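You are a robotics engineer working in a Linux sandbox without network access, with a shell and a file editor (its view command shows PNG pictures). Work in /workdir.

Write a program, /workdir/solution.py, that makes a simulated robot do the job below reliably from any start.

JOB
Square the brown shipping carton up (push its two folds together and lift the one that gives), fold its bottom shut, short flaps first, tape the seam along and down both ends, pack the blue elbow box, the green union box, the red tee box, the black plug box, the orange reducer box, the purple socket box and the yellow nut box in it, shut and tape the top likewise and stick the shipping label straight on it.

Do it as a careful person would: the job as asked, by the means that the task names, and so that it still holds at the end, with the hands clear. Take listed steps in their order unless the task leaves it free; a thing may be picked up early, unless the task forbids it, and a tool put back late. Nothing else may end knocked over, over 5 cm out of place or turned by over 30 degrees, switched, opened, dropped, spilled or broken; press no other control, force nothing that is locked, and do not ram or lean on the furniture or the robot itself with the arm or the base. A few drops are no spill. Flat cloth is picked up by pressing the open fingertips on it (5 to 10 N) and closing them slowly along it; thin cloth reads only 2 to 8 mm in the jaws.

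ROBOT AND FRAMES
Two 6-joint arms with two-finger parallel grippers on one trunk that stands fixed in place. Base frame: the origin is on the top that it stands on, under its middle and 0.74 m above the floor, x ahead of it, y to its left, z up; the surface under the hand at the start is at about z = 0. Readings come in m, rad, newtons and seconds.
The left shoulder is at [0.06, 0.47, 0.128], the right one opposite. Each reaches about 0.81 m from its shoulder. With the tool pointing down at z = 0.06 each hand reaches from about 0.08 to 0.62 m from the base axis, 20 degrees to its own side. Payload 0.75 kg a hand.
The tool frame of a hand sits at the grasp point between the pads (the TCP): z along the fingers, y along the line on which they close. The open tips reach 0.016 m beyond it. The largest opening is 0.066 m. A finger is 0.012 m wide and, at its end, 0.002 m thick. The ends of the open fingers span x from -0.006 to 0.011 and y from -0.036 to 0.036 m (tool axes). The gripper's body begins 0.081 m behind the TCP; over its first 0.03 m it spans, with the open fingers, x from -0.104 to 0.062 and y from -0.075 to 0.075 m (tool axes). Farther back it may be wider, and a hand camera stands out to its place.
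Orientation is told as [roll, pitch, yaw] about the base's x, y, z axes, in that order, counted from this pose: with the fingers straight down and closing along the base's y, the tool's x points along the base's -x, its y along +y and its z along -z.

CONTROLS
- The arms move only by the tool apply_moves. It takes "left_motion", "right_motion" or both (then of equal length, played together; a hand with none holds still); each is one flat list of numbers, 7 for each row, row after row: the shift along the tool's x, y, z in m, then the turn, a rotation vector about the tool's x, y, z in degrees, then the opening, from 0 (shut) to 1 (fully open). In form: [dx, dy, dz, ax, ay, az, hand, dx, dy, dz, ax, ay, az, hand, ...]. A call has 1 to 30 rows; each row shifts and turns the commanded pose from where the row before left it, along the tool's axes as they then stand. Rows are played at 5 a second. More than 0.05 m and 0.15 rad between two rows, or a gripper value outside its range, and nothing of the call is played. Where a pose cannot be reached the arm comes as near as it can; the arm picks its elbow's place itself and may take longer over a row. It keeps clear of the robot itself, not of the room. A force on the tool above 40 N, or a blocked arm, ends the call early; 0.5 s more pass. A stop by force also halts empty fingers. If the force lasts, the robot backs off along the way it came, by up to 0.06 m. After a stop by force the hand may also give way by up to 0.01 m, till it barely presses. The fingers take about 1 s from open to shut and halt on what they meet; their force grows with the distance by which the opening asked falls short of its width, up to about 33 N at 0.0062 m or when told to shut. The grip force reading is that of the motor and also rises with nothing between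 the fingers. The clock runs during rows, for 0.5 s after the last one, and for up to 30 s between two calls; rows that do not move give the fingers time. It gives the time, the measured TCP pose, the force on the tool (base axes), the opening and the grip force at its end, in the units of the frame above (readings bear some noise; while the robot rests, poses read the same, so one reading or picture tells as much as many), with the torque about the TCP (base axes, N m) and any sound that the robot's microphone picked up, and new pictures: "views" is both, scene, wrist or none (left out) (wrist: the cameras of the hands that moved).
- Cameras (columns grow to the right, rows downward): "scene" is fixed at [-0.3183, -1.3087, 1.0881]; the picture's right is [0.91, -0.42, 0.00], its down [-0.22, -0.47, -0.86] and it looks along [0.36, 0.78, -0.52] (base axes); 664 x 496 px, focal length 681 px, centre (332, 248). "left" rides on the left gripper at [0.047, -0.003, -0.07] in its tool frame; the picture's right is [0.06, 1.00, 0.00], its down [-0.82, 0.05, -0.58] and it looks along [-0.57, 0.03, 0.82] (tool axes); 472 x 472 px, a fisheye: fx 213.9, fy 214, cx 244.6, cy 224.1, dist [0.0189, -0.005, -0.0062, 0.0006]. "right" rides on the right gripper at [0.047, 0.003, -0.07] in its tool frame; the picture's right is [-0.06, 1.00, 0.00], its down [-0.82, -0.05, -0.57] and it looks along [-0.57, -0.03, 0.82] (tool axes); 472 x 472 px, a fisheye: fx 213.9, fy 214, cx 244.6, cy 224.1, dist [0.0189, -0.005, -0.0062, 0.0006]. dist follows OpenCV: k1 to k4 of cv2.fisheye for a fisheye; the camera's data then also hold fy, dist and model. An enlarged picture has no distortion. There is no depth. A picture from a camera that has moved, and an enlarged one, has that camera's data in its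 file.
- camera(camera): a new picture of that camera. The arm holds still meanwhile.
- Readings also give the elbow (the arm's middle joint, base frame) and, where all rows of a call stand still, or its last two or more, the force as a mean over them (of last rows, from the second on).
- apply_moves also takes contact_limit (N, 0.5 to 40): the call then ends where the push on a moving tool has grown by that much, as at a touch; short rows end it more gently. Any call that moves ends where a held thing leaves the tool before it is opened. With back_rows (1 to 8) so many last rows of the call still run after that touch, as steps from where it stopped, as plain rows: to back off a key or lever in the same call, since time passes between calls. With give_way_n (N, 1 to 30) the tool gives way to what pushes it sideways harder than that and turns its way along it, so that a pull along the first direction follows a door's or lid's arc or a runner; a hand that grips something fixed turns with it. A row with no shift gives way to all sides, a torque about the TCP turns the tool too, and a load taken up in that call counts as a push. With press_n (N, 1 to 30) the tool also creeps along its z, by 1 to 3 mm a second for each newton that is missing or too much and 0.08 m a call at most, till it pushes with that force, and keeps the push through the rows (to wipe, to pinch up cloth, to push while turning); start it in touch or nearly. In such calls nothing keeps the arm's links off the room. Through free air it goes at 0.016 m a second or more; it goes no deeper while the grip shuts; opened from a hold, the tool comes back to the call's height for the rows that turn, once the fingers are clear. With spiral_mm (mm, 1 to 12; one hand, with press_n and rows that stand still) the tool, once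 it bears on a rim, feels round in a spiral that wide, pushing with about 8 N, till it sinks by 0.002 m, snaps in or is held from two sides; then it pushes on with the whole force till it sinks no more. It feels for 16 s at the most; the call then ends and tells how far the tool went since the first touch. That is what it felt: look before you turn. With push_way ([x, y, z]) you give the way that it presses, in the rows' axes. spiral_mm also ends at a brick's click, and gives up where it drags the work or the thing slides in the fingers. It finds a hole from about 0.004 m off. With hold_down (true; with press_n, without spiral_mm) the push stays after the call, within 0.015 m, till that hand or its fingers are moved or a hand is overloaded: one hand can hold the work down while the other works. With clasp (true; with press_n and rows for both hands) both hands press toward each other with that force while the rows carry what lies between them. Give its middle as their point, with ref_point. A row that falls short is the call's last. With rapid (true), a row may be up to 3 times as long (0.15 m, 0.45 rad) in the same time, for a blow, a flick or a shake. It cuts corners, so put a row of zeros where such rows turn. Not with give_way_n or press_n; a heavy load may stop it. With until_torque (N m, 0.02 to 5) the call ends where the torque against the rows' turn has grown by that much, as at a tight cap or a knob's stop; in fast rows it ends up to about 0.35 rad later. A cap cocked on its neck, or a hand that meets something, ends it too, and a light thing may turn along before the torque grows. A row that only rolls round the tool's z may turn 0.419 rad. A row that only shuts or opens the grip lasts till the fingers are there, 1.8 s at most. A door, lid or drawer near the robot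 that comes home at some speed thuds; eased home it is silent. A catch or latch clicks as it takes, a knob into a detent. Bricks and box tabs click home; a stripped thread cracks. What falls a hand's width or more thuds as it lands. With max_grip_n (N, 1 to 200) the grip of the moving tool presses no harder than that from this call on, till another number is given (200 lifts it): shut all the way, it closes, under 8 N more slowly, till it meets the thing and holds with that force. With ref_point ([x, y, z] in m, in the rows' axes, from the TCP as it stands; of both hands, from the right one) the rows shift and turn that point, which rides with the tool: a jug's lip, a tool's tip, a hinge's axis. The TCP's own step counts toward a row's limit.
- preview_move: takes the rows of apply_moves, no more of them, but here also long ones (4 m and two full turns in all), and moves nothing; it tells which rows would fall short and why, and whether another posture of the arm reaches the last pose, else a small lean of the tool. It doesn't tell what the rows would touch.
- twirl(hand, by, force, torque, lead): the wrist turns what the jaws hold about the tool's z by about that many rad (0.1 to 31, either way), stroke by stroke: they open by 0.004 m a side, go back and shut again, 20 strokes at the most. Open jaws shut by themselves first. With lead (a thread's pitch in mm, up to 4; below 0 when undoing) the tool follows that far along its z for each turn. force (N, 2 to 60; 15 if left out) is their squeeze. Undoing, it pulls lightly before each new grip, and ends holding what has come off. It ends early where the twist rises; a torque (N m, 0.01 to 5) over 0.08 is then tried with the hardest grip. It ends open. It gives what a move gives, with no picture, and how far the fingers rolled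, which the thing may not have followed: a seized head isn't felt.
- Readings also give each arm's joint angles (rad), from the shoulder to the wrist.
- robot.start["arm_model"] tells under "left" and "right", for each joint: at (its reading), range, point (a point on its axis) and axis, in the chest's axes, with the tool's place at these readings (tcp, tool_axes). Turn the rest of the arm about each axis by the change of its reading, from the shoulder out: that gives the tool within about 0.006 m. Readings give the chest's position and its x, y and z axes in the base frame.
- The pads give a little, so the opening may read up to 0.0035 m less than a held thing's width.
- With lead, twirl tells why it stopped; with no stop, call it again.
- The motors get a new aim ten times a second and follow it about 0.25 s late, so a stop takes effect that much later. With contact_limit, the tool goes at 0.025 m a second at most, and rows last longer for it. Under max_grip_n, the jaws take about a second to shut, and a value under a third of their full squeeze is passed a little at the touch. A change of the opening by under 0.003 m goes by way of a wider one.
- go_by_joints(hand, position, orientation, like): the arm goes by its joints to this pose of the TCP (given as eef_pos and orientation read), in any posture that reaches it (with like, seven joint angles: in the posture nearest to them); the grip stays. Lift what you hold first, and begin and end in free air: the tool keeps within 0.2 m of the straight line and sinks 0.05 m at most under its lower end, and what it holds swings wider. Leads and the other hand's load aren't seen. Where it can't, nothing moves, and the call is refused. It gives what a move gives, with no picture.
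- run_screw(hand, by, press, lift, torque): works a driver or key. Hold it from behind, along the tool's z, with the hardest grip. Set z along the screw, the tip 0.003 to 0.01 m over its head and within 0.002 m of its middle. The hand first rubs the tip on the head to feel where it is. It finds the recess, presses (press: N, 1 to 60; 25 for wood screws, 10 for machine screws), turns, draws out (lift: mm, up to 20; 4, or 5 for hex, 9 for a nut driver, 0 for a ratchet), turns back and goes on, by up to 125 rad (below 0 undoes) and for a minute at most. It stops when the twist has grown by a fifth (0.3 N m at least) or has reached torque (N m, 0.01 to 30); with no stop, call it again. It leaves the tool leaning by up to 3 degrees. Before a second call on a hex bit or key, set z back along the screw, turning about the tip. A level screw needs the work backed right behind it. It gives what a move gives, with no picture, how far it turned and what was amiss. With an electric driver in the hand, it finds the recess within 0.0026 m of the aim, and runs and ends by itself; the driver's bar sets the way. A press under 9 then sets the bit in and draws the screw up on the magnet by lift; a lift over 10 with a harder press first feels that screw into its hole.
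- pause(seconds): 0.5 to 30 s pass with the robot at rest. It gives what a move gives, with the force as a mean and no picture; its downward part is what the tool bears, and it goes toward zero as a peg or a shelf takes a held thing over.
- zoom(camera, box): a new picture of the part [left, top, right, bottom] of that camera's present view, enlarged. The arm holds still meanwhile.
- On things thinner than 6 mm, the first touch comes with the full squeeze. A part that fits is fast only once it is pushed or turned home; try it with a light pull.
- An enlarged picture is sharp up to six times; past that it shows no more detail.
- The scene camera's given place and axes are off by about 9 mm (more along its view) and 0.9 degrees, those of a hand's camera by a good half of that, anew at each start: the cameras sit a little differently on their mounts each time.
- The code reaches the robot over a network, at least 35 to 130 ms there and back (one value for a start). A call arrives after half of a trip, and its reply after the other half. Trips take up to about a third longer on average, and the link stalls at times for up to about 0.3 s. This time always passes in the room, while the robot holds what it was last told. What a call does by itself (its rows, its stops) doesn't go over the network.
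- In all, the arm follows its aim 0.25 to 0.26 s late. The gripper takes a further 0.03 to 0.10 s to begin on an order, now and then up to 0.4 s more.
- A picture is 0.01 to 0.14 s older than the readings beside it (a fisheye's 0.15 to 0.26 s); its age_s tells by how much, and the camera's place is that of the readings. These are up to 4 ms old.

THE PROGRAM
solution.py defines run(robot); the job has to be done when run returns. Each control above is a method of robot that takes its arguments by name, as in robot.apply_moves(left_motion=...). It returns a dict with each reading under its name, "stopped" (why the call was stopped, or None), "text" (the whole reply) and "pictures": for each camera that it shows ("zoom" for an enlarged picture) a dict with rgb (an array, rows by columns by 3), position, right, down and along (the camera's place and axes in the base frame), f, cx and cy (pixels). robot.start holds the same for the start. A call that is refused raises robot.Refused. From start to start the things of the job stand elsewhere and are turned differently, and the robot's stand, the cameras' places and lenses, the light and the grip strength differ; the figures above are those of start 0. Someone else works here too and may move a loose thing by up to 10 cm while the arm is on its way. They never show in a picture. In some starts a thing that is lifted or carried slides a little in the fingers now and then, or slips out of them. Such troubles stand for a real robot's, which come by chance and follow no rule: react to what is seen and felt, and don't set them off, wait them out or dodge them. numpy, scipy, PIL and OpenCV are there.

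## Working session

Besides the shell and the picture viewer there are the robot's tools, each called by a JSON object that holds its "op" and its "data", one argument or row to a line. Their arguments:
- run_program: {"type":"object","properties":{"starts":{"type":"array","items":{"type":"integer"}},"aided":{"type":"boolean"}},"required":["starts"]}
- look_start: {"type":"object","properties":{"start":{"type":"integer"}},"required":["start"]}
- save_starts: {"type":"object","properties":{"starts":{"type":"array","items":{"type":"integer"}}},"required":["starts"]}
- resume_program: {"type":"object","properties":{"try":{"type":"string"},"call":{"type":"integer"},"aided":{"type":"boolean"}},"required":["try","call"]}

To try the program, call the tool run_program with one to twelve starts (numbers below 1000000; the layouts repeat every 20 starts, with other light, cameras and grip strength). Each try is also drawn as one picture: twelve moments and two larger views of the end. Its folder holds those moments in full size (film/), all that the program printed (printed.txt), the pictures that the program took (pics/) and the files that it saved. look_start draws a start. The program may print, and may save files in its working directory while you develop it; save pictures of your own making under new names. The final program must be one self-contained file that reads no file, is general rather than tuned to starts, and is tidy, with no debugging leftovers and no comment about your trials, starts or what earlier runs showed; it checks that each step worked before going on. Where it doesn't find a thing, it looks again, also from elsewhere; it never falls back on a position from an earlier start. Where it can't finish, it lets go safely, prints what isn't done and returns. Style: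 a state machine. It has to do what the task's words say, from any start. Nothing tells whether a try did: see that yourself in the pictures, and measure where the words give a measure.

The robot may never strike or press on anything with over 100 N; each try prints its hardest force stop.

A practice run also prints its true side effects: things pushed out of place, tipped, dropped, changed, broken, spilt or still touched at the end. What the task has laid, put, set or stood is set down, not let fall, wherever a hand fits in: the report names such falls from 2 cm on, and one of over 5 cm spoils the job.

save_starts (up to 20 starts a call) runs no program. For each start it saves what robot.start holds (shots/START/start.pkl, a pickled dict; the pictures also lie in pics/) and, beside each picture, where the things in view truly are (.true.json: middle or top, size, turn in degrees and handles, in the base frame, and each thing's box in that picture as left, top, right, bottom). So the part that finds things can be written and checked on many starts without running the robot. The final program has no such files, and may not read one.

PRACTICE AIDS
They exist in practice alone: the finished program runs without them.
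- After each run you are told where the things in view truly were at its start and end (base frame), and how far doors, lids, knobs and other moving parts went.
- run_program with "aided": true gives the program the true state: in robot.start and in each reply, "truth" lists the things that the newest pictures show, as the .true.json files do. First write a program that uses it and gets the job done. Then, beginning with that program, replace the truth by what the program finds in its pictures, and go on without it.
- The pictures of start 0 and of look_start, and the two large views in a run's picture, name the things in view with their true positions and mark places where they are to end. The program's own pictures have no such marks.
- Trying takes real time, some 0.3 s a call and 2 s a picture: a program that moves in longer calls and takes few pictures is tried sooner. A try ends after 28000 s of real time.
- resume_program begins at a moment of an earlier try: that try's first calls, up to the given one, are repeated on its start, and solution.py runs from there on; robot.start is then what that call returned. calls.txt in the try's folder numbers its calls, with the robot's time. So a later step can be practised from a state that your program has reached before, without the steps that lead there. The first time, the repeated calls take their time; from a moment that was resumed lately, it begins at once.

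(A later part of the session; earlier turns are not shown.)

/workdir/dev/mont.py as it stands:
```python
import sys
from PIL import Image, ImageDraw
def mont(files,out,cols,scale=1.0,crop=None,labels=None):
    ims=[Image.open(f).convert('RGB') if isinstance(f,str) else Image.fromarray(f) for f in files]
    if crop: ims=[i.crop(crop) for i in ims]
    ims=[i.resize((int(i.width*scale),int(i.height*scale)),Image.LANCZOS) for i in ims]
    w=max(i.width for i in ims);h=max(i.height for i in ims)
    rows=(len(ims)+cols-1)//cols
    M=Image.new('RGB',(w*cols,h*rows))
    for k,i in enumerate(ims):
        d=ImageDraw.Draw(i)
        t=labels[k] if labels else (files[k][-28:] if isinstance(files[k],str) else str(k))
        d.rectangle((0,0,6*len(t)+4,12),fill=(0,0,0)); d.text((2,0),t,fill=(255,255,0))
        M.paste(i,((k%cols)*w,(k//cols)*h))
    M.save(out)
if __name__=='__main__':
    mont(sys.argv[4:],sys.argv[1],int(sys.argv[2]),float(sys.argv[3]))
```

```bash
cd /workdir && cat src/z_dev.py dev/head.py dev/lg.sh dev/mo.sh dev/mocklib.py; cat runs/065_start7/log.txt | tail -90 | cut -c1-230
```

```text
# ================================================================ development hooks (not in the final program)
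import json, os, pickle, re, time, traceback, copyreg
from scipy.optimize import least_squares
np.set_printoptions(precision=3, suppress=True, linewidth=250)
PRE = 'brown shipping carton'


class Spy:
    def __init__(s, robot):
        s.r = robot; s.start = robot.start; s.Refused = robot.Refused; s.truth = {}; s.base = 0; s.t = robot.start.get('time_s', 0); s.n = 0; s.note(robot.start); s.pics = 0
    def note(s, r):
        for t in r.get('truth') or []: s.truth[t['name']] = dict(t, n=s.n)
        s.t = r.get('time_s', s.t)
    def __getattr__(s, k):
        f = getattr(s.r, k)
        def g(**a):
            s.n += 1
            try: r = f(**a)
            except s.Refused as e: say('REFUSED', k, str(e)[:200]); raise
            s.note(r); s.pics += k in ('camera', 'zoom')
            extra = [l for l in (r.get('text') or '').split('\n') if l and not l.startswith(('left', 'right', 'chest', 'time', 'stops so far', 'hardest press'))] if k not in ('camera', 'zoom') else []
            if r.get('stopped') or extra: say('   ', k, 'STOP' if r.get('stopped') else '', r.get('stopped') or '', ' / '.join(extra)[:260])
            return r
        return g


class D:
    spy = job = log = None; cfg = {}; looks = 0; start = 0


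def say(*a):
    if D.log is None: return
    print('#%d t%.0f' % (D.spy.n, D.spy.t), *a, file=D.log, flush=True)


def mm(v): return (np.asarray(v) * 1000).round().astype(int)


def true_name(n):
    if n in BOXES: return next((k for k in D.spy.truth if k.startswith(n) and k.endswith('box')), None)
    return {'gun': 'red tape gun', 'feeder': 'label feeder', 'label': 'shipping label'}.get(n)


def carton_truth(since):
    T = {n: t for n, t in D.spy.truth.items() if n.startswith(PRE) and t['n'] >= since}; a = None; fl = []
    for n, t in sorted(T.items()):
        if n.endswith('wall'): a = 180 - t['now'] if 'back' in n else t['now']
        if n.endswith('flap') and abs(t['now']) > 1.5: fl.append('%s%s%d' % (n[22], n.split()[4][0].upper(), round(t['now'])))
    c = T.get(PRE); w = {n.split()[3]: np.array(t['centre']) for n, t in T.items() if n.endswith('wall')}
    if c: w['front'] = np.array(c['centre'])
    mid = (w['front'] + w['back']) / 2 if 'front' in w and 'back' in w else (w['left'] + w['right']) / 2 if 'left' in w and 'right' in w else None
    return 'TRUE %s yaw%s tilt%s a%s %s' % (None if mid is None else mm(mid), c and c['yaw'], c and c['tilt'], a and round(a), ' '.join(fl))


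def carton_text(b):
    c = b['carton']; return 'carton %s %s sk%.0f up%s' % (mm(c[:3]), (c[3:6] / DEG).round().astype(int), c[6] / DEG, (c[7:11] / DEG).round().astype(int))


def draw(view, match, path):
    im = np.clip(view.rgb * 205, 0, 255).astype('u1'); k = 0
    for o in getattr(match, 'outlines', []):
        n = len(o.point)
        if o.view is view:
            for u, a, c in zip(view.pixels(o.point), match.matched[k:k + n], match.counted[k:k + n]):
                cv2.circle(im, tuple((u * 16).astype(int)), 17, (0, 255, 0) if a else (255, 0, 0) if c else (255, 0, 255), -1, cv2.LINE_AA, 4)
        k += n
    cv2.putText(im, os.path.basename(path)[:-4], (4, 16), 0, 0.55, (255, 255, 0), 2)
    cv2.imwrite(path, im[..., ::-1], [cv2.IMWRITE_JPEG_QUALITY, 88])


def wrap_method(cls, name, after=None, before=None):
    f = getattr(cls, name)
    def g(self, *a, **k):
        ctx = before(self, *a, **k) if before else None
        r = f(self, *a, **k)
        if after: after(self, r, ctx, *a, **k)
        return r
    setattr(cls, name, g)


def before_study(e, views, *a, **k):
    D.looks += 1
    if D.cfg.get('save', 1):
        os.makedirs('looks', exist_ok=True)
        pickle.dump((e.belief.__dict__, [(v.camera, v.packed, v.balls, v.white) for v in views], a, k, (e.tumbled, e.unsure, e.doubts, e.stowed, e.floors), D.spy.truth), open('looks/%03d.pkl' % D.spy.n, 'wb'))
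    return time.process_time()


def after_study(e, m, t0, views, *a, **k):
    b = e.belief; since = D.spy.n - len(views) + 1; out = []
    for n in b.things():
        s, g = m.tally(n)
        if s >= 8 or g >= 8:
            t = D.spy.truth.get(true_name(n)); err = ''
            if t and t['n'] >= since and n != 'feeder':
                d = b.pose(n)[0] - t['centre']
                if norm(d) > 0.012 or n in b.holder: err = str(mm(d)).replace(' ', ',').replace(',,', ',').replace(',,', ',')
            if err or g < 0.7 * s or n == 'carton': out.append('%s %d/%d%s' % (n[:3] if n in THINGS else n[0] + 'f', g, s, err))
    say('look', ''.join(v.camera[0] for v in views), '%.1fs' % (time.process_time() - t0), ' '.join(out), 'UNSURE %s' % sorted(e.unsure) if e.unsure else '')
    if m.tally('carton')[0] > 40 and D.job.state not in ('survey', 'pack') and len(views) > 1: say('     ', carton_text(b), '|', carton_truth(since))
    if D.cfg.get('save', 1):
        for v in views: draw(v, m, 'looks/%03d_%s.jpg' % (D.spy.n, v.camera[0]))


def after_view(e, v, ctx, camera, picture):
    v.packed = dict(picture, rgb=cv2.imencode('.png', picture['rgb'], [cv2.IMWRITE_PNG_COMPRESSION, 1])[1])


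def after_follow(a, r, ctx, *args, **k):
    hs = [h for h in HANDS if h in k]
    say('  ', getattr(D, 'stage', ''), ' '.join('%s%s w%.0f' % (h[0], mm(a.held_back(h)), a.width(h) * 1000) for h in hs), carton_truth(D.spy.n) if D.cfg.get('truth') else '')


def script_run(self, *names, _run=Script.run, **k):
    for n in names:
        D.stage = n; _run(self, n, **k); D.stage = ''
        if n in D.cfg.get('snap', ()): snap(n)


def snap(tag, camera='scene', at=None, radius=0.22):
    e = D.job.eyes; v = e.close_up(D.job.belief.pose('carton')[0] + 0.03 * Z if at is None else at, radius, camera); os.makedirs('looks', exist_ok=True)
    draw(v, None, 'looks/%03d_%s.jpg' % (D.spy.n, tag.replace(' ', '_'))); say('      snap', tag, carton_truth(D.spy.n))


def job_step(self, _step=Job.step):
    say('=====', self.state, 'cpu %.0f pics %d real %.0f' % (time.process_time(), D.spy.pics, time.time() - D.t0))
    if self.state in D.cfg.get('stop', ()): self.state = 'done'; return
    _step(self)
    checkpoint(self)


def checkpoint(job):
    own = lambda o: {k: v for k, v in o.__dict__.items() if k not in ('robot', 'belief', 'arms', 'eyes', 'whole', 'keep_out')}
    whole = {c: (v.packed, v.white) for c, v in job.eyes.whole.items()}
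    pickle.dump((D.spy.n, D.spy.t, own(job), own(job.arms), own(job.eyes), job.belief.__dict__, whole), open('ck_%03d_%s.pkl' % (D.spy.n, job.state), 'wb'))


def unpack(p): return dict(p, rgb=cv2.imdecode(p['rgb'], 1))


def run(robot):
    m = re.search(r'start(\d+)', os.getcwd()); D.start = int(m.group(1)) if m else getattr(robot, 'number', 0); D.t0 = time.time()
    D.cfg = json.load(open('/workdir/tmp/cfg.json')); D.log = open('log.txt', 'w'); D.spy = spy = Spy(robot)
    if not hasattr(D, 'wrapped'):
        D.wrapped = 1
        if type(robot).__name__ != 'Mock': wrap_method(Eyes, 'study', after_study, before_study); wrap_method(Eyes, 'view', after_view)
        wrap_method(Eyes, 'seek', lambda e, r, c, n, v: r and say('   found', n, mm(e.belief[n][:3]), (e.belief[n][3:6] / DEG).round()))
        wrap_method(Arms, 'follow', after_follow)
        wrap_method(Handwork, 'go', before=lambda j, ch: say('  go', ' '.join('%s %.2f %s q%s' % (h[0], c.score, str([np.round(x, 2).tolist() if isinstance(x, (float, np.ndarray)) else x for x in c.option[2]]) if len(c.option) > 2 else '', c.start.round(1)) for h, c in ch.items())))
        wrap_method(Job, 'recover', before=lambda j: say('TROUBLE', ' < '.join('%s:%d' % (f.name, f.lineno) for f in traceback.extract_tb(__import__('sys').exc_info()[2])[::-1] if f.name not in ('g', 'step')), '::', __import__('sys').exc_info()[1]))
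        wrap_method(Surveying, 'find_side_wall', lambda j, *a: say('   wall', j.arms.walls))
        wrap_method(Turning, 'best_place', lambda j, r, c, jobs, up, **k: say('   place', jobs, r, [round(j.ease(x, r, up), 2) for x in jobs]))
        Script.run = script_run; Job.step = job_step
        exec(open('/workdir/dev/extra.py').read(), globals())
    resumed = robot.start.get('time_s', 1) > 0
    if resumed:
        spy.n, spy.t, j, a, e, b, whole = pickle.load(open('/workdir/tmp/resume_%d.pkl' % D.start, 'rb')); spy.start = a['reply']
    D.job = job = Job(spy)
    if resumed:
        job.__dict__.update(j); job.arms.__dict__.update(a); job.eyes.__dict__.update(e); job.belief.__dict__.update(b); job.failures.clear(); job.eyes.stowed = job.packed
        for c, (p, w) in whole.items():
            v = job.eyes.whole[c] = View(unpack(p), c, job.belief, np.zeros((0, 4)), w); v.packed = p
            if c != 'scene': v.in_tool = CAMERA_AXES[c]
        job.state = D.cfg.get('state', job.state)
    try: job.run()
    except Exception as x: say('CRASH', repr(x)[:200], ' < '.join('%s:%s:%d' % (os.path.basename(f.filename)[:3], f.name, f.lineno) for f in traceback.extract_tb(x.__traceback__)[::-1])); print('CRASH', repr(x)[:200])
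    say('END cpu %.0f pics %d real %.0f' % (time.process_time(), spy.pics, time.time() - D.t0), dict(job.failures))
import sys,os,glob,json,pickle
os.environ['OPENBLAS_NUM_THREADS']='1'
for _f in sorted(glob.glob('/workdir/src/[a-z]_*.py')): exec(compile(open(_f).read(),_f,'exec'))
def replay(run,n):
    """belief, views, truth of a saved look"""
    bd,vs,a,k,(tum,uns,dou,sto,flo),truth=pickle.load(open(f'/workdir/runs/{run}/looks/{n:03d}.pkl','rb'))
    b=Belief(); b.__dict__.update(bd); views=[View(unpack(p),c,b,balls,w) for c,p,balls,w in vs]
    e=Eyes.__new__(Eyes); e.belief=b; e.tumbled,e.unsure,e.doubts,e.stowed,e.floors=tum,uns,dou,sto,flo; return e,views,truth,k
def looks(run): return sorted(int(os.path.basename(f)[:3]) for f in glob.glob(f'/workdir/runs/{run}/looks/*.pkl'))
def sheet(ims,cols,path='/workdir/tmp/m1.png'):
    h=max(i.shape[0] for i in ims); w=max(i.shape[1] for i in ims); out=np.zeros((h*((len(ims)+cols-1)//cols),w*cols,3),'u1')
    for k,i in enumerate(ims): out[k//cols*h:k//cols*h+i.shape[0],k%cols*w:k%cols*w+i.shape[1]]=i
    cv2.imwrite(path,out[...,::-1])
def crop(v,P,r=0.07,n=160,text=''):
    u=v.pixels(np.array(P,float)); s=v.focal[0]*r/norm(P-v.p); g=np.stack(np.meshgrid(np.linspace(-s,s,n),np.linspace(-s,s,n)),-1)+u
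    im=np.ascontiguousarray(np.clip(v.sample(g)*205,0,255).astype('u1')); cv2.putText(im,text,(2,12),0,0.45,(255,255,0),1); return im
#!/bin/bash
# lg.sh run_start from to [width] : compact log lines between call numbers
awk -v a=${2:-0} -v b=${3:-99999} '{n=substr($1,2)+0; if(n>=a&&n<=b)print}' /workdir/runs/$1/log.txt | sed -e 's/TRUE None yawNone tiltNone aNone//; s/TRUE None/T/; s/TRUE/T/; s/yawNone tiltNone//; s/aNone//; s/  */ /g; s/\[ /[/g; s/hardest press of base, trunk or arm so far/HP/; s/the readings are from after the stop//g; s/the commanded pose is now the measured one//g' | grep -v "apply_moves stops so far: [0-9]* *$" | cut -c1-${4:-170}
#!/bin/bash
# mo.sh run cols scale patterns...
r=$1; c=$2; s=$3; shift 3; f=""; for p in "$@"; do f="$f $(ls /workdir/runs/$r/looks/$p*.jpg | head -1)"; done
python3 /workdir/dev/mont.py /workdir/tmp/m1.png $c $s $f
"""kinematic mock: python3 dev/mock2.py start..."""
import sys,os,glob,json,pickle
os.environ['OPENBLAS_NUM_THREADS']='1'
for _f in sorted(glob.glob('/workdir/src/[a-z]_*.py')): exec(compile(open(_f).read(),_f,'exec'))
class Refused(Exception): pass
class Mock:
    mock=1; Refused=Refused
    def __init__(s,n):
        s.number=n; s.start=pickle.load(open(f'/workdir/shots/{n}/start.pkl','rb')); s.q={h:read_joints(s.start,h) for h in HANDS}; s.cmd={h:read_pose(s.start,h) for h in HANDS}; s.o={h:0.066 for h in HANDS}; s.t=0
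    def reply(s):
        r={'stopped':None,'text':'heard: rip snap' if D.job.state=='tape' else '','time_s':s.t}
        for h in HANDS:
            q=D.job.arms.aim[h]; p,R=forward(h,q); st=as_state(p,R@FINGERS_DOWN); w=s.o[h]; fn=[f.name for f in traceback.extract_stack()]
            if w<0.001:
                held=D.job.belief.held_by(h)
                w=0.04 if held in BOXES or 'pick_box' in fn and h=='left' else 0 if held=='label' else 0.022 if held=='gun' or 'pick_gun' in fn and h=='right' else 0.003 if 'stand_up' in fn else 0
            r.update({h+'_eef_pos':p,h+'_orientation':st[[4,5,3]],h+'_width':w,h+'_contact_force':[0,-25,0],h+'_joint angles':np.insert(q*([-1,1,1,-1,1,-1] if h=='left' else 1),2,0)})
        return r
    def apply_moves(s,**k):
        for h in HANDS:
            if h+'_motion' in k:
                m=np.reshape(k[h+'_motion'],(-1,7)); assert len(m)<=30 and np.linalg.norm(m[:,:3],axis=1).max()<=0.05 and np.linalg.norm(m[:,3:6],axis=1).max()*DEG<=0.15; s.o[h]=m[-1,6]*0.066; n=len(m)
        s.t+=n*0.2+0.6; return s.reply()
    def pause(s,seconds): s.t+=seconds; return s.reply()
    def go_by_joints(s,**k): return s.reply()
class Yes(Match):
    def confirms(s,*a,**k): return True
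    def tally(s,*a,**k): return 100,100
def mstudy(s,views,**k): D.spy.pics+=len(views); s.unsure.clear(); return Yes()
def msurvey(j):
    n=D.start; T={}; rng=np.random.default_rng(n+D.cfg.get('seed',0)); b=j.belief
    for f in glob.glob(f'/workdir/shots/{n}/pics/*.true.json'): T.update({t['name']:t for t in json.load(open(f))['things']})
    for h in HANDS: b[h][:]=rng.normal(size=30)*ARM_SPREAD*0.8
    L=T['shipping label']; y=L['yaw']; b.set('feeder',[*(np.array(L['centre'])+0.026*heading(y+90))[:2],0.0365,y*DEG,0,0],JUST_FOUND)
    g=T.get('red tape gun',dict(centre=[0.4,-0.45,0.029],yaw=rng.uniform(-13,22))); b.set('gun',[*g['centre'],g['yaw']*DEG,0,0],JUST_FOUND)
    c=T[PRE]; m=np.array(c['centre'])+0.075*heading(c['yaw']); b.set('carton',lying_carton(m,c['yaw']*DEG,2*DEG),np.full(15,0.001))
    far=placed(rim(0.37,0.254,0),place_of(b['carton']))[:,0].max(); b.set('leaflet',[max(0.47,far+0.015,*[t['centre'][0]+0.05 for n_,t in T.items() if n_.endswith('box') and t['centre'][1]<0.25]),0.03,0,0,0,30*DEG],JUST_FOUND)
    for k,name in enumerate(BOXES):
        t=next((t for n_,t in T.items() if n_.startswith(name) and n_.endswith('box')),None)
        if t: b.set(name,[*t['centre'],t['yaw']*DEG,0,0],JUST_FOUND)
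    for name in BOXES:
        if name not in b:
            b.set(name,[0.1,0.25,0.018,1,0,0],JUST_FOUND); b[name][[0,1,3]]=j.free_spots(name,[plot(BENCH_MIDDLE,0,0.1,0.1)])[0]*[1,1,DEG]
    j.arms.walls[1]=[.63,.585,.635,.585,.585,.635,.635,.635,.605,.635,.635,.585,.635,.635,.635,.585,.685,.628,.635,.585][n]-0.002
    j.rest(*HANDS)
snap=lambda *a,**k:None
Eyes.look=Eyes.close_up=lambda s,*a,**k:None; Eyes.study=mstudy; Job.survey=msurvey; Job.label_on_feeder=lambda *a:False; Handwork.bear_down=lambda *a,**k:None
exec(open('/workdir/dev/mock_extra.py').read())

def setup(n,place=(0.33,0,-62),upright=False,upper=(0,0,0,0)):
    os.makedirs('/workdir/tmp/mock/x',exist_ok=True); os.chdir('/workdir/tmp/mock/x'); D.start=n; D.spy=Spy(Mock(n)); D.job=j=Job(D.spy); msurvey(j); b=j.belief
    for h in HANDS: b[h][:]=0
    b.absent.update(BOXES); j.goal_place=np.array(place,float)
    b.set('carton',np.r_[place[:2],ON_BOTTOM if upright else ON_FLAPS,place[2]*DEG,0,0,88*DEG,np.array(upper)*DEG,np.full(4,90*DEG*upright)],np.full(15,1e-3)); return j
def why(j,h,stages,ignore=(),touch=('carton',)):
    a=j.arms; names=[(n,k) for n,ps in stages.items() for k in range(len(ps))]; poses=[p for ps in stages.values() for p in ps]; room=Room(a,h,ignore,touch,other=False); out=[]
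    for q in a.postures_for(h,poses[0]):
        path=[q]
        for p in poses[1:]:
            path.append(a.solve(h,p,path[-1]))
            if path[-1] is None: break
        if path[-1] is None: out.append('lost@%s%d'%names[len(path)-1]); continue
        P=np.array(path); m=np.minimum(P-JOINT_LOW,JOINT_HIGH-P); m[:,2]=np.minimum(m[:,2],P[:,2]-0.3); m=np.column_stack([m,np.abs(P[:,4])-0.06]); i,k=np.unravel_index(m.argmin(),m.shape)
        g=room.gaps(P,np.array([p.opening or 0 for p in poses]),True); out.append('m%.2f j%d@%s%d g%d@%s%d'%(m.min(),k,*names[i],g.min()*1000,*names[g.argmin()]))
    return ' | '.join(out) or 'out of reach'
def loadck(run,name):
    n=int(run.split('start')[1]); f=sorted(glob.glob(f'/workdir/runs/{run}/ck_*{name}*.pkl'))[0]
    os.makedirs('/workdir/tmp/mock/x',exist_ok=True); os.chdir('/workdir/tmp/mock/x'); D.start=n; D.spy=Spy(Mock(n%20)); D.job=job=Job(D.spy)
    _,_,j,a,e,b,whole=pickle.load(open(f,'rb')); job.__dict__.update(j); job.arms.__dict__.update(a); job.eyes.__dict__.update(e); job.belief.__dict__.update(b); job.eyes.stowed=job.packed
    return job
def show(j):
    for n in j.belief.things():
        if n in THINGS: print(n,mm(j.belief.pose(n)[0]),(j.belief[n][3:6]/DEG).round(),end='; ')
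    print('walls',j.arms.walls)
#180 t316 ===== fold cpu 1 pics 0 real 0
#180 t316   go l 0.98 [0, 0, 45, 52] q[-1.1 -0.3  1.9  0.   0.9  0.7] r 0.96 [0, 0, 45, 52] q[ 0.5  0.5  0.9  0.7  1.8 -0.7]
#188 t323 look lrs 4.4s car 404/439 bla 6/9 
#188 t323       carton [352  -2 126] [-57   0   0] sk90 up[ 1  0  0 -1] | TRUE [352  -3 127] yaw-57.0 tilt90 a88 
#189 t330    meet l[-1  0 -2] w0 r[-1  0 -1] w0 TRUE [352  -3 127] yaw-57.0 tilt90 a88 
#190 t333    fold l[ 1 -1  3] w0 r[2 0 5] w0 TRUE [353  -2 126] yaw-56.0 tilt90 a89 lB98 rB98
#192 t344    leave l[1 2 2] w0 r[ 0 -1 -1] w0 TRUE [353  -2 127] yaw-56.0 tilt90 a89 lB60 rB59
#195 t344 look lrs 0.4s car 468/495 
#195 t344       carton [353  -2 126] [-56   0   0] sk89 up[ 1 58  0 58] | TRUE [353  -2 127] yaw-56.0 tilt90 a89 lB60 rB59
#195 t344 ===== fold cpu 7 pics 6 real 83
#195 t344   go l 0.99 [0, 0, 38] q[-0.8 -0.3  2.  -0.3  0.5  0.8] r 0.98 [0, 0, 38] q[ 0.5  0.3  1.3  0.9  1.7 -0.7]
#200 t350 look lrs 0.4s car 408/468 
#200 t350       carton [353  -2 126] [-56   0   0] sk89 up[ 1 58  0 59] | TRUE [353  -2 127] yaw-56.0 tilt90 a89 lB60 rB59
#201 t351    hover l[-1  0 -2] w46 r[ 1 -1 -1] w66 TRUE [353  -2 127] yaw-56.0 tilt90 a89 lB60 rB59
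#202 t354    short l[ 0 -1  6] w46 r[0 0 1] w66 TRUE [354  -3 126] yaw-56.0 tilt90 a88 lB96 rB97
#203 t356    brace l[8 6 5] w47 r[-3 -2  1] w66 TRUE [356  -3 126] yaw-54.0 tilt90 a87 bB4 fB12 lB97 rB97
#204 t357    start r[-4 -3  1] w66 TRUE [360  -1 126] yaw-53.0 tilt90 a87 bB6 fB27 lB97 rB97
#205 t361    fold r[-2  2 11] w44 TRUE [352  -8 126] yaw-52.0 tilt90 a87 bB3 fB90 lB97 rB90
#207 t367    ease r[-1 -1 -1] w55 TRUE [352  -9 126] yaw-52.0 tilt90 a88 bB3 fB56 lB96 rB86
#208 t370    leave l[ 2  1 -2] w46 r[-3 -1 -2] w55 TRUE [352  -9 127] yaw-52.0 tilt90 a87 fB49 lB89 rB85
#211 t370 look lrs 3.9s car 311/368 
#211 t370       carton [353  -9 126] [-52   0   0] sk87 up[47 82 -1 88] | TRUE [352 -10 127] yaw-52.0 tilt90 a87 fB49 lB89 rB85
#211 t370 ===== fold cpu 13 pics 12 real 154
#211 t370   go l 0.98 [0, 0, 38] q[-0.7  0.2  1.2 -0.4  1.1  0.6] r 0.97 [1, 0, 38] q[0.6 0.2 1.6 0.9 1.5 1. ]
#216 t382 look lrs 0.4s car 318/354 gun 14/25 
#216 t382       carton [353  -9 126] [-52   0   0] sk88 up[49 83 -1 88] | TRUE [352  -9 127] yaw-52.0 tilt90 a87 fB49 lB89 rB85
#217 t384    meet l[0 0 1] w0 r[ 0 -1 -1] w64 TRUE [352  -9 127] yaw-52.0 tilt90 a87 fB49 lB89 rB85
#218 t387    hook r[-7  3 13] w51 TRUE [384  14 126] yaw-51.0 tilt89 a88 bB11 fB52 fT-13 lB89 rB86
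#219 t387       snap hook TRUE [384  14 126] yaw-51.0 tilt89 a88 bB11 fB52 fT-13 lB89 rB86
#220 t391    fold l[22 14 20] w0 TRUE [387  22 126] yaw-52.0 tilt90 a90 bB18 fB75 lB89 rB89
#220 t391 TROUBLE run:1559 < script_run:3092 < shut_back:2433 < fold_next:2447 < do_fold:2865 :: a hand jammed at 'fold'
#221 t392    fold l[2 0 1] w0 TRUE None yaw-45.0 tilt90 a89 bB18 fB50 lB87 rB86
#222 t394    fold r[ 2 -1  0] w51 TRUE [380  31 127] yaw-44.0 tilt90 a89 bB18 fB49 lB87 rB86
#222 t394 ===== fold cpu 15 pics 16 real 210
#222 t394   go l 0.98  q[-1.  -0.1  1.4 -0.   1.3  0. ] r 0.97  q[ 1.  -0.1  1.4 -0.   1.3  0. ]
#227 t399 look lrs 4.2s car 380/411 
#227 t399       carton [379  32 126] [-44   0   0] sk90 up[49 84 17 85] | TRUE [380  31 127] yaw-44.0 tilt90 a89 bB18 fB49 lB87 rB86
#227 t399   go l 0.98 [0, 0, 38] q[-0.7  0.1  1.3 -0.3  1.1  0.5] r 0.96 [1, 0, 38] q[0.6 0.4 1.2 0.9 1.7 1. ]
#232 t409 look lrs 0.4s car 320/354 gun 24/39 fee 46/76 lea 35/60 red 7/13 
#232 t409       carton [379  31 126] [-45   0   0] sk89 up[49 84 17 85] | TRUE [380  31 127] yaw-44.0 tilt90 a89 bB18 fB49 lB87 rB86
#233 t412    meet l[ 2  0 -4] w0 r[ 0  0 -2] w66 TRUE [380  31 127] yaw-44.0 tilt90 a89 bB18 fB49 lB87 rB86
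#234 t415    hook r[-3  2 13] w52 TRUE [393  52 126] yaw-47.0 tilt90 a89 bB18 fB86 lB90 rB89
#235 t415       snap hook TRUE [393  52 126] yaw-47.0 tilt90 a89 bB18 fB86 lB90 rB89
#236 t419    fold l[ 7  1 14] w0 TRUE [382  38 126] yaw-47.0 tilt89 a88 bB90 fB90 lB90 rB90
#238 t442    leave l[ 0 -1  0] w0 r[ 1 -1  0] w64 TRUE [388  46 127] yaw-47.0 tilt90 a89 bB52 fB52 lB88 rB88
#241 t442    found leaflet [508 -48   0] [-10.  -0.  30.]
#241 t442 look lrs 1.6s car 320/344 gun 14/26 fee 34/67 
#241 t442       carton [388  48 126] [-47   0   0] sk89 up[53 87 52 83] | TRUE [388  46 127] yaw-47.0 tilt90 a89 bB52 fB52 lB88 rB88
#241 t442 ===== fold cpu 22 pics 26 real 334
#241 t442 ===== take_gun cpu 23 pics 26 real 334
#241 t442   go r 0.95  q[ 0.2 -0.9  2.4 -0.   1.2  0.1]
#245 t448 look rs 0.3s car 154/172 yel 6/12 
#245 t448       carton [388  48 126] [-47   0   0] sk89 up[53 87 52 83] | TRUE [388  46 127] yaw-47.0 tilt90 a89 bB52 fB52 lB88 rB88
#245 t448   go r -0.17 [-13, -40] q[ 0.1  0.2  1.8  0.1  1.6 -2.9]
#249 t455 look rs 0.2s car 141/153 yel 8/13 
#249 t455       carton [388  48 126] [-47   0   0] sk89 up[53 87 52 83] | TRUE [388  46 127] yaw-47.0 tilt90 a89 bB52 fB52 lB88 rB88
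#250 t457    down r[-1  1  5] w46 TRUE [388  46 127] yaw-47.0 tilt90 a89 bB52 fB52 lB88 rB88
#251 t457       snap down TRUE [388  46 127] yaw-47.0 tilt90 a89 bB52 fB52 lB88 rB88
#253 t462    lift r[-1  1 -1] w22 TRUE [388  46 127] yaw-47.0 tilt90 a89 bB52 fB52 lB88 rB88
#253 t462 ===== tape cpu 24 pics 31 real 381
#253 t462   go l 0.98 [0, 0, -50, 45] q[-0.9  0.3  1.1  0.1  1.2 -0.1] r 0.94 [] q[ 0.6  0.2  1.5 -0.2 -0.6  0.2]
#259 t476 look rls 1.3s car 284/316 gun 23/198[-21,-23,-2] UNSURE ['leaflet']
#259 t476       carton [388  48 126] [-47   0   0] sk89 up[52 86 52 82] | TRUE [388  47 127] yaw-47.0 tilt90 a90 bB52 fB52 lB87 rB87
#260 t480    hold l[ 0 -2 11] w40 TRUE [390  47 126] yaw-47.0 tilt90 a90 bB90 fB90 lB90 rB90
#261 t480       snap hold TRUE [390  47 126] yaw-47.0 tilt90 a90 bB90 fB90 lB90 rB90
#262 t483    lower r[ 0  0 -9] w22 TRUE [390  47 126] yaw-47.0 tilt90 a90 bB90 fB90 lB90 rB90
#263 t484    touch r[  6  -6 -10] w22 TRUE [390  47 126] yaw-47.0 tilt90 a90 bB90 fB90 lB90 rB90
#264 t486    climb r[ 4 -2 -5] w22 TRUE [390  47 126] yaw-47.0 tilt90 a90 bB90 fB90 lB90 rB90
#265 t488    edge r[ 8 -7 -6] w24 TRUE [390  47 126] yaw-47.0 tilt90 a90 bB90 fB90 lB90 rB90
#266 t488       snap edge TRUE [390  47 126] yaw-47.0 tilt90 a90 bB90 fB90 lB90 rB90
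#267 t491    aside l[ 0  0 -2] w0 TRUE [353  71 127] yaw-32.0 tilt90 a90 bB52 fB52 rB87
#268 t496    along r[ 0  0 -5] w22 TRUE None yaw-9.0 tilt90 a90 bB52 fB52 rB87
#269 t499    anchor l[ 2  1 -1] w0 TRUE None yaw-10.0 tilt90 a90 fB52 rB87
#270 t502    over r[ 1  1 -6] w22 TRUE None yaw-3.0 tilt90 a90 bB52 rB87
#271 t507    tilt r[ 2  0 -2] w22 TRUE [184 155 126] yaw2.0 tilt90 a90 bB66 fB52 rB88
#272 t509    down r[ 0 -2 11] w22 TRUE [186 150 128] yaw2.0 tilt90 a90 bB90 fB52 lB90 rB90
#273 t509       snap down TRUE [186 150 128] yaw2.0 tilt90 a90 bB90 fB52 lB90 rB90
#274 t513    cut r[ 0  3 -7] w22 TRUE None yaw1.0 tilt90 a89 bB52 rB88
#275 t513       snap cut TRUE None yaw1.0 tilt90 a89 bB52 rB88
#276 t514     apply_moves STOP stopped in row 3 (right hand): the force on the tool passed its limit at 40 N (the readings are from after the stop); the commanded pose is now the measured one stopped in row 3 (right hand): the for
#276 t514 TROUBLE follow:1252 < run:1557 < script_run:3092 < tape:2576 < do_tape:2875 :: a move was stopped: stopped in row 3 (right hand): the force on the tool passed its limit at 40 N (the readings are from after the stop); the
#277 t515    leave l[-2  0  5] w0 TRUE None yaw1.0 tilt90 a89 bB52 fB52 rB88
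#277 t515 ===== tape cpu 26 pics 38 real 530
#277 t515   go l 0.97  q[-0.9 -0.2  1.5 -0.   1.3  0. ]
#280 t519     apply_moves STOP stopped in row 4 (right hand): the force on the tool passed its limit at 40 N (the readings are from after the stop); the commanded pose is now the measured one stopped in row 4 (right hand): the for
#281 t520 TROUBLE run_plan:1313 < <genexpr>:1295 < travel:1295 < rest:1596 < go:1583 < face:1606 < inspect:1618 :: an arm met something on its way
#281 t520 END cpu 26 pics 38 real 543 {'fold (bottom)': 1, 'tape (bottom)': 2}
```

```bash
cd /workdir && cat dev/gunlib.py | head -40; cat dev/extra.py; cat dev/ed.py; ls runs/065_start7/; dev/mo.sh 065_start7 3 1 259_r 259_l 259_s
```

```text
ROLLER=np.array([0.1415,-0.0495,0]); GRIP=np.array([-0.05,-0.017,0])
def gunpose(g,Gexp):
    from scipy.optimize import least_squares
    h=np.array(g['handles'][0])-g['centre']
    def res(w):
        G=rv(w)@Gexp
        ext=np.abs(G[2])@np.array(g['size'])
        return [*((G@[-0.093,-0.017,0]-h)/0.0005),(np.degrees(np.arccos(G[2,2]))-g['tilt'])/0.3,(ext-(g['foot_top_z'][1]-g['foot_top_z'][0]))/0.0005,
            np.hypot(G[0,0],G[1,0])*np.sin(np.arctan2(G[1,0],G[0,0])-g['yaw']*D)/0.005,*(w/0.3),w@Gexp[:,0]/0.02]
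    return np.array(g['centre']),rv(least_squares(res,np.zeros(3)).x)@Gexp
class Gun:
    def __init__(s,b): s.b=b; s.Rt=R0.copy(); s.t=R0.T@(ROLLER-GRIP)
    def true(s):
        g=s.b.truth().get('red tape gun'); p,R=s.b.pose('right')
        c,G=gunpose(g,R@s.Rt); return c+G@ROLLER,G
    def learn(s):
        P,G=s.true(); p,R=s.b.pose('right'); s.Rt=R.T@G; s.t=R.T@(P-p)
    def at(s,P,G):
        R=G@s.Rt.T; return (np.asarray(P)-R@s.t,R)
    def log(s,tag,U):
        b=s.b
        try: P,G=s.true(); x=(P.round(4),np.degrees(rlog(G@U.T)).round(1))
        except Exception: x=None
        b.say(tag,'#%d'%b.r._n,x,(b.err('right')*1000).round(),b.last['right_width'],b.last['right_contact_force'],[l for l in b.last['text'].split('\n') if 'sound' in l or 'hear' in l],[n for n in b.truth() if 'tape' in n and 'gun' not in n])
    def pick(s,yawfix=-5,g=None):
        b=s.b; g=g or b.truth(b.r.camera(camera='scene'))['red tape gun']; G=Rz((g['yaw']+yawfix)*D); c=np.array([*g['centre'][:2],0.029])
        R=G@R0; P=c+Rz(g['yaw']*D)@GRIP
        b.hop('right',P+0.1*Z,R)
        b.mv(right=[(P+0.05*Z,R,0.7),(P,R,0.7),(P,R,0),(P,R,0)])
        b.mv(right=[(P+0.03*Z,R),(P+0.1*Z,Rx(35*D)@Ry(10*D)@R)],step=0.02)
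U=np.column_stack([-Z,[1,0,0],[0,-1,0]])

def Ut(t,fwd=0): return rv(np.cross(Z,t)*fwd*D)@np.column_stack([-Z,-t,np.cross(Z,t)])
def holdpose(m,e1,s,f,dz=0,r=0.055,pitch=40,zh=0.1777):
    w,z=arcpt(f,r,0.003); R=frame(e1*np.cos(pitch*D)-Z*np.sin(pitch*D),np.cross(Z,e1))
    return (tip(m+(s-0.112)*e1+(zh+z+dz+0.004)*Z,R),R,min(1,(2*(0.077-w)-0.003)/0.066))
def glog(b,c,g,tag):
    c.true(); m=c.mid()*[1,1,0]; e1=unit(c.R[:,0]*[1,1,0]); e2=np.cross(Z,e1)
    try: P,G=g.true(); x='s%.0f w%.0f z%.0f'%((P-m)@e1*1000,(P-m)@e2*1000,P[2]*1000),np.degrees(np.array([e1,e2,Z])@rlog(G@Ut(-e1).T)).round()
    except Exception: x=None
def sub(f,a,b,n=1):
    f='/workdir/'+(f if '/' in f else 'src/'+f+'.py'); s=open(f).read(); assert a in s,(f,a[:60]); open(f,'w').write(s.replace(a,b,n))
calls.txt
ck_195_fold.pkl
ck_211_fold.pkl
ck_222_fold.pkl
ck_241_fold.pkl
ck_241_take_gun.pkl
ck_253_tape.pkl
ck_277_tape.pkl
ck_281_done.pkl
film
film.png
log.txt
looks
pics
printed.txt
solution.py
```

View /workdir/tmp/m1.png

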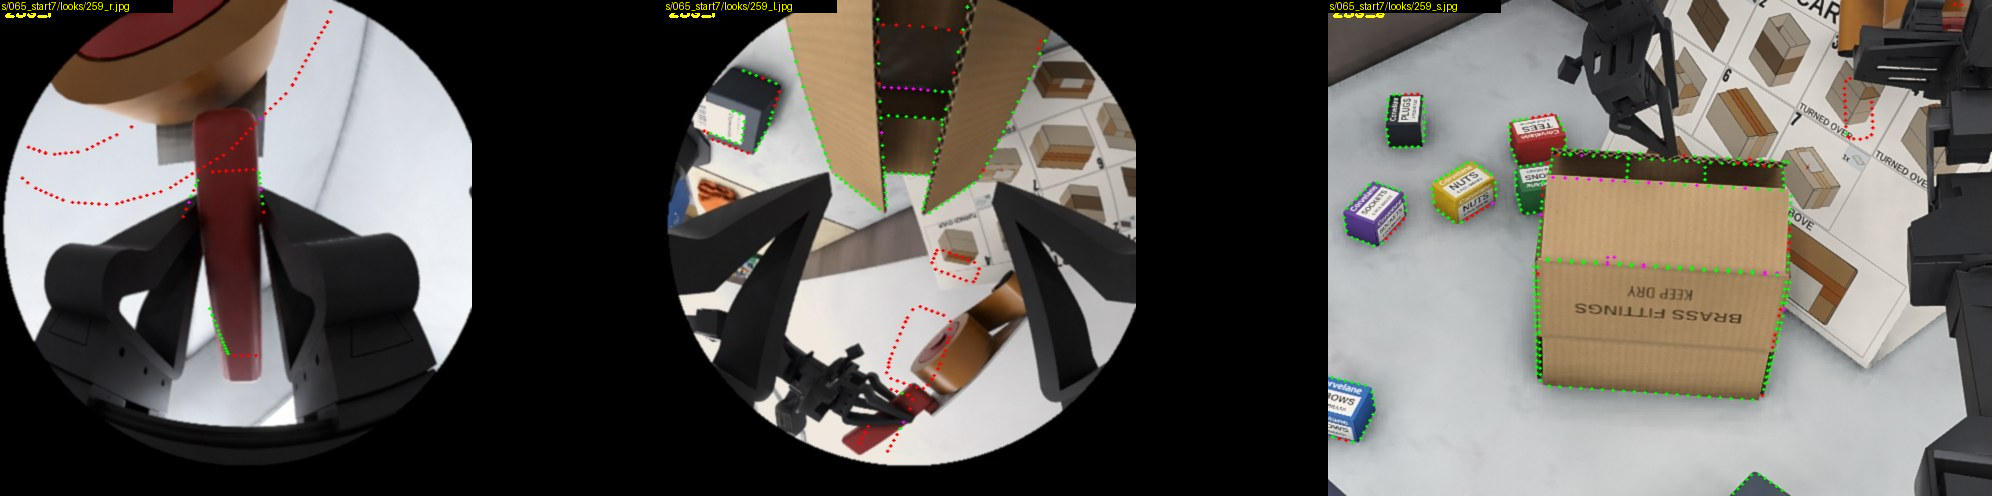

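```bash
cd /workdir && cat src/j_boxes.py src/o_packing.py
```

```text
# ---------------------------------------------------------------- carrying the small boxes

IN_HAND = np.array([0.003, 0.002, 0.003, 3 * DEG, 3 * DEG, 3 * DEG])
SET_DOWN = np.array([0.003, 0.003, 0.0005, 4 * DEG, 0.002, 0.002])
OFF_CENTRE, FINGER_ROOM, LEANS = 0.008, 0.092, (0, 20, -20, 38, -38)


def plot(centre, yaw, length, width):
    """A rectangle of the bench, as a tall placed solid."""
    return cuboid(length, width, 1.0, ""), turn(2, yaw), np.asarray(centre[:3]) * FLAT


def rim(length, width, z, count=14):
    """Points round a level rectangle."""
    corners = np.array(rectangle(-length / 2, length / 2, -width / 2, width / 2, z))
    return np.vstack([np.linspace(a, b, count, endpoint=False) for a, b in zip(corners, np.roll(corners, -1, axis=0))])


def gaps_to(points, solids):
    """Distance of each point from the nearest of the placed solids' bounding boxes (negative inside)."""
    least = np.inf
    for solid, R, p in solids:
        outside = np.abs((np.atleast_2d(points) - p) @ R) - solid.half
        least = np.minimum(least, np.linalg.norm(np.maximum(outside, 0), axis=1) + np.minimum(outside.max(axis=1), 0))
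    return least


def stance(R):
    """For a box with axes R: which axis is upright, which is the shorter level one, and the axes set exactly level."""
    upright = int(np.abs(R[2]).argmax())
    up = R[:, upright] * np.sign(R[2, upright])
    tilt = cross(up, Z)
    return upright, 1 if upright == 2 else 2, rot(unit(tilt) * np.arcsin(norm(tilt))) @ R


class Carrying(Surveying):
    def holding(self, name, p, R, opening=0.0):
        """The pose of the hand that brings the thing it holds to a place."""
        state = self.belief[name]
        tool_R = R @ attitude(state).T
        return Pose(p - tool_R @ state[:3], tool_R, opening)

    def box_grip(self, name, side, lean, opening):
        p, R = self.belief.pose(name)
        upright, narrow, level = stance(R)
        down = frame(-Z, side * level[:, narrow])
        tool_R = down @ turn(1, lean * DEG)
        point = p + (BOX_SIZE[upright] / 2 - 0.002 - abs(lean) * 0.0002) * Z - OFF_CENTRE * down[:, 0]
        return {"hover": [Pose(point - 0.06 * tool_R[:, 2], tool_R, opening)],
                "down": [Pose(point - 0.03 * tool_R[:, 2], tool_R, opening), Pose(point, tool_R, opening)],
                "lift": [Pose(point + 0.06 * Z, tool_R, 0.0)]}

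    def box_grips(self, leans):
        return [(abs(lean) / 40 + 30 * (FULL_OPENING - opening), side, lean, opening)
                for side in (1, -1) for lean in leans for opening in (FULL_OPENING, 0.056)]

    def can_grip(self, name, leans=(0,)):
        options = self.options(lambda _, *variant: self.box_grip(name, *variant), {"left": self.box_grips(leans)})
        return bool(self.arms.rate("left", options["left"], Room(self.arms, "left", touch=[name], other=False), least=0.004))

    def box_dragging(self, hand, name, shift, flip, azimuth, pitch):
        p, R = self.belief.pose(name)
        tool_R = rolled(frame(heading(azimuth, pitch), heading(azimuth + 90)), flip)
        top = p + BOX_SIZE[stance(R)[0]] / 2 * Z - 0.006 * unit(shift)

        def at(share, z):
            return tip_pose(top + share * shift + z * Z, tool_R, 0.018)

        return {"hover": [at(0, 0.045)], "down": [at(0, 0.015), at(0, 0.002)], "drag": [at(1, 0.002)], "leave": [at(1, 0.05)]}

    def drag_box(self, name):
        """Draw a box that cannot be gripped where it lies out into the open, with the fingertips on its top."""
        arms, belief = self.arms, self.belief
        p = belief.pose(name)[0]
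        solids = belief.solids([n for n in belief.things() if n in THINGS and n != name]) + FIXTURES
        shifts = []
        for length, azimuth in itertools.product((0.05, 0.08, 0.11, 0.15), range(0, 360, 20)):
            shift = length * heading(azimuth)
            gaps, reach = gaps_to(p + np.linspace(0, 1, 6)[:, None] * shift, solids), norm((p + shift - SHOULDER["left"]) * FLAT)
            if gaps.min() > min(gaps[0], 0.04) - 0.002:
                shifts.append((length + 4 * max(0, abs(reach - 0.37) - 0.14) + 8 * max(0, 0.06 - gaps[-1]), shift))
        variants = [(2 * cost + abs(pitch - 60) / 150, name, shift, flip, azimuth, pitch)
                    for cost, shift in sorted(shifts, key=lambda s: s[0])[:3]
                    for flip in (0, 1) for azimuth in range(0, 360, 30) for pitch in (70, 55, 42)]
        if not variants:
            raise Trouble(f"the {name} box is hemmed in")
        script = self.prepare(name, self.box_dragging, {"left": variants})
        script.run("down")
        self.bear_down(["left"], 0.003)
        shift = script.variants["left"][1]
        belief.loosen(name, [0.01, 0.01, 0, 15 * DEG])
        belief[name][:3] += shift
        arms.follow(step=0.008, left=[Pose(arms.pose("left").p + shift)])
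        script.run("leave", step=0.02)
        self.eyes.tumbled.add(name)
        self.inspect(name, ["left"], pitch=70)

    def take_box_aside(self, name, needed):
        """Move a box to where it is out of the way and can be gripped from straight above."""
        if name not in self.belief.holder:
            if not self.can_grip(name, LEANS):
                return self.drag_box(name)
            self.pick_box(name, LEANS)
        self.park_box(name, needed)

    def pick_box(self, name, leans=(0,), hand="left"):
        arms, belief = self.arms, self.belief
        if name in self.eyes.unsure:
            self.inspect(name, [hand])
        script = self.prepare(name, lambda _, *variant: self.box_grip(name, *variant), {hand: self.box_grips(leans)})
        size = BOX_SIZE[stance(belief.pose(name)[1])[1]]
        script.run("down", step=0.015, slack=0.007)
        arms.grip(**{hand: 0.0})
        if not size - 0.007 < arms.width(hand) < size + 0.003:
            arms.grip(**{hand: FULL_OPENING})
            self.eyes.unsure.add(name)
            self.eyes.tumbled.add(name)
            raise Trouble(f"the {name} box was missed")
        arms.hold(name, hand, IN_HAND)
        script.run("lift", step=0.02)
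        self.check_held(name)

    def check_held(self, name):
        """See how a thing sits in the fingers now."""
        self.belief.loosen(name, IN_HAND * [1, 0.2, 1, 0.3, 0.3, 3])
        self.eyes.study([self.eyes.look(self.belief.holder[name])])

    def box_placing(self, name, spot, R):
        """Stages that set the held box down with its middle over a spot, turned as R."""
        hand = self.belief.holder[name]
        place = self.holding(name, spot + (BOX_SIZE[stance(R)[0]] / 2 + 0.002) * Z, R)
        opened = min(FULL_OPENING, self.arms.width(hand) + 0.013)
        return {"hover": [Pose(place.p + 0.085 * Z, place.R, 0.0)],
                "down": [Pose(place.p + 0.02 * Z, place.R, 0.0), place],
                "open": [Pose(place.p, place.R, opened)] * 2,
                "leave": [Pose(place.p + 0.085 * Z, place.R, opened)]}

    def free_spots(self, name, needed):
        """Places (x, y, azimuth) for a box, off the needed plots and with room for the fingers; snug ones come first."""
        belief = self.belief
        places = np.array(list(itertools.product(np.arange(0.04, 0.58, 0.015), np.arange(0.1, 0.545, 0.015), range(0, 180, 30))))
        reach = np.linalg.norm(places[:, :2] - SHOULDER["left"][:2], axis=1)
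        places, reach = (values[(reach > 0.2) & (reach < 0.52)] for values in (places, reach))
        others = [n for n in belief.things() if n in THINGS and n != name]
        solids = belief.solids(others) + FIXTURES
        for other in set(others) & set(BOXES):
            p, R = belief.pose(other)
            needed = needed + [plot(p, azimuth_of(R[:, stance(R)[1]]) * DEG, FINGER_ROOM, 0.03)]

        def room(points, solids):
            spread = points @ turn(2, places[:, 2] * DEG).transpose(0, 2, 1) + (places * FLAT)[:, None]
            return gaps_to(spread.reshape(-1, 3), solids).reshape(len(places), -1).min(axis=1)

        gap = np.minimum(room(rim(*BOX_SIZE[:2], 0.02, 3), solids + needed), room(rim(0.03, FINGER_ROOM, 0.02, 3), solids))
        moved = np.linalg.norm(places[:, :2] - belief.pose(name)[0][:2], axis=1)
        cost = 0.2 * moved + 2 * np.abs(gap - 0.012) + 2 * np.maximum(np.abs(reach - 0.35) - 0.1, 0)
        return [places[i] for i in np.argsort(cost) if gap[i] > 0.007]

    def park_box(self, name, needed):
        """Set the held box down on the bench, where it is out of the way and easy to take up again."""
        hand = self.belief.holder[name]
        _, narrow, level = stance(self.belief.pose(name)[1])
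        level = turn(2, (90 - azimuth_of(level[:, narrow])) * DEG) @ level

        def maker(_, place, turned):
            return self.box_placing(name, place * FLAT, turn(2, (place[2] + turned) * DEG) @ level)

        places = self.free_spots(name, needed)[:400]
        for first in range(0, len(places), 20):
            variants = {hand: [(0.01 * k, place, turned) for k, place in enumerate(places[first:first + 20]) for turned in (0, 180)]}
            try:
                choices = self.arms.choose(self.options(maker, variants), other=False)
            except Trouble:
                continue
            self.go(choices)
            self.check_held(name)
            script = self.script(maker, {hand: choices[hand].option[2]})
            script.run("down", step=0.015)
            self.set_free(name)
            script.run("open", "leave", step=0.025)
            self.eyes.study([self.eyes.look(hand)])
            return
        raise Trouble(f"there is no room for the {name} box")

    def set_free(self, name, floor=0.0):
        """The held box will now rest level on the floor under it."""
        self.belief.let_go(name, SET_DOWN)
        p, R = self.belief.pose(name)
        upright, _, level = stance(R)
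        self.belief.set(name, as_state(p * FLAT + (floor + BOX_SIZE[upright] / 2) * Z, level @ turn(1, 1e-3)), SET_DOWN)

    def box_gap(self, name, plots):
        p, R = self.belief.pose(name)
        return gaps_to(p + MODELS[name].solids[0].corners @ R.T, plots).min()

    def clear_boxes(self, needed):
        """Carry away every box that lies on the needed plots."""
        for _ in range(2 * len(BOXES)):
            name = self.belief.held_by("left")
            if name is None:
                loose = [n for n in BOXES if n not in self.packed]
                in_the_way = [n for n in loose if self.box_gap(n, needed) < 0.002]
                if not in_the_way:
                    return
                name = max(in_the_way, key=lambda n: self.belief[n][1])
            self.take_box_aside(name, needed)
        raise Trouble("the bench does not get clear")


# ---------------------------------------------------------------- packing

SLOTS = [(s, w) for w in (-0.033, 0.033) for s in (0.028, -0.028)]


class Packing(Turning):
    def in_carton(self, name):
        return name not in self.belief.holder and name not in self.eyes.unsure and self.eyes.over_carton(self.belief.pose(name)[0])

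    def level_at(self, s, w):
        """The height of what lies in the carton under a box that is set down here."""
        site = self.site("left")
        points = site.point(s, w, 0) * FLAT + rim(0.03, 0.046, 1.0, 3) @ site.R.T
        solids = self.belief.solids(self.packed)
        return max([CARTON_FLOOR] + [1 - cast(point, -Z[None], solids)[0][0] for point in points if solids])

    def packing(self, hand, name, slot, lean, righted):
        """Boxes go in across the seam, with the hand's camera over the nearer long wall."""
        site, (s, w) = self.site("left"), slot
        down = frame(-Z, np.sign(w) * site.R[:, 0])
        held = down @ attitude(self.belief[name])
        _, narrow, level = stance(held)
        level = turn(2, wrap(azimuth_of(site.R[:, 0]) - azimuth_of(level[:, narrow]), 180) * DEG) @ level
        spot = site.point(s, w, 0) * FLAT
        outward = cross(unit((spot - SHOULDER[hand]) * FLAT), Z) * DEG
        R = rot(lean * outward) @ rot(righted * rotvec(level @ held.T)) @ held
        place = self.holding(name, spot + (self.level_at(s, w) + np.abs(R[2]) @ BOX_SIZE / 2 + 0.003) * Z, R)
        opened = min(FULL_OPENING, self.arms.width(hand) + 0.012)
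        hover = Pose(site.middle * FLAT + 0.235 * Z, rot((22 + lean / 2) * outward) @ place.R, 0.0)
        above = Pose(place.p * FLAT + 0.145 * Z, rot((4 + lean / 2) * outward) @ place.R, 0.0)
        return {"hover": [hover], "above": [above, Pose(place.p + 0.03 * Z, place.R, 0.0)], "down": [place],
                "open": [place._replace(opening=opened)] * 2,
                "leave": [above._replace(opening=opened), hover._replace(opening=opened)]}

    def pack_box(self, name):
        belief = self.belief
        if name not in belief.holder:
            if name in self.eyes.unsure:
                return self.inspect(name, ["left"])
            if not self.can_grip(name):
                return self.take_box_aside(name, self.carton_plots())
            self.pick_box(name)
        levels = [self.level_at(*slot) for slot in SLOTS]
        variants = [(20 * (level - min(levels)) + 0.02 * k + lean / 30 + 0.5 * (1 - righted), name, slot, lean, righted)
                    for k, (slot, level) in enumerate(zip(SLOTS, levels)) if level < min(levels) + 0.02
                    for lean in (0, 5, 10, 15) for righted in (1, 0.5, 0)]
        belief.loosen(name, IN_HAND * [1, 0.2, 1, 0.3, 0.3, 3])
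        script = self.prepare("carton", self.packing, {"left": variants}, touch=["carton", *self.packed])
        floor = self.level_at(*script.variants["left"][1])
        script.run("above", step=0.02, slack=0.012)
        script.run("down", step=0.012)
        self.set_free(name, floor)
        script.run("open", "leave", step=0.025)
        if not self.eyes.study([self.eyes.look("left")]).confirms(name):
            self.inspect(name, ["left"], pitch=80)

    def carton_plots(self):
        state = self.belief["carton"]
        return [plot(state, state[3], LENGTH + 0.14, WIDTH + 0.24)]
```

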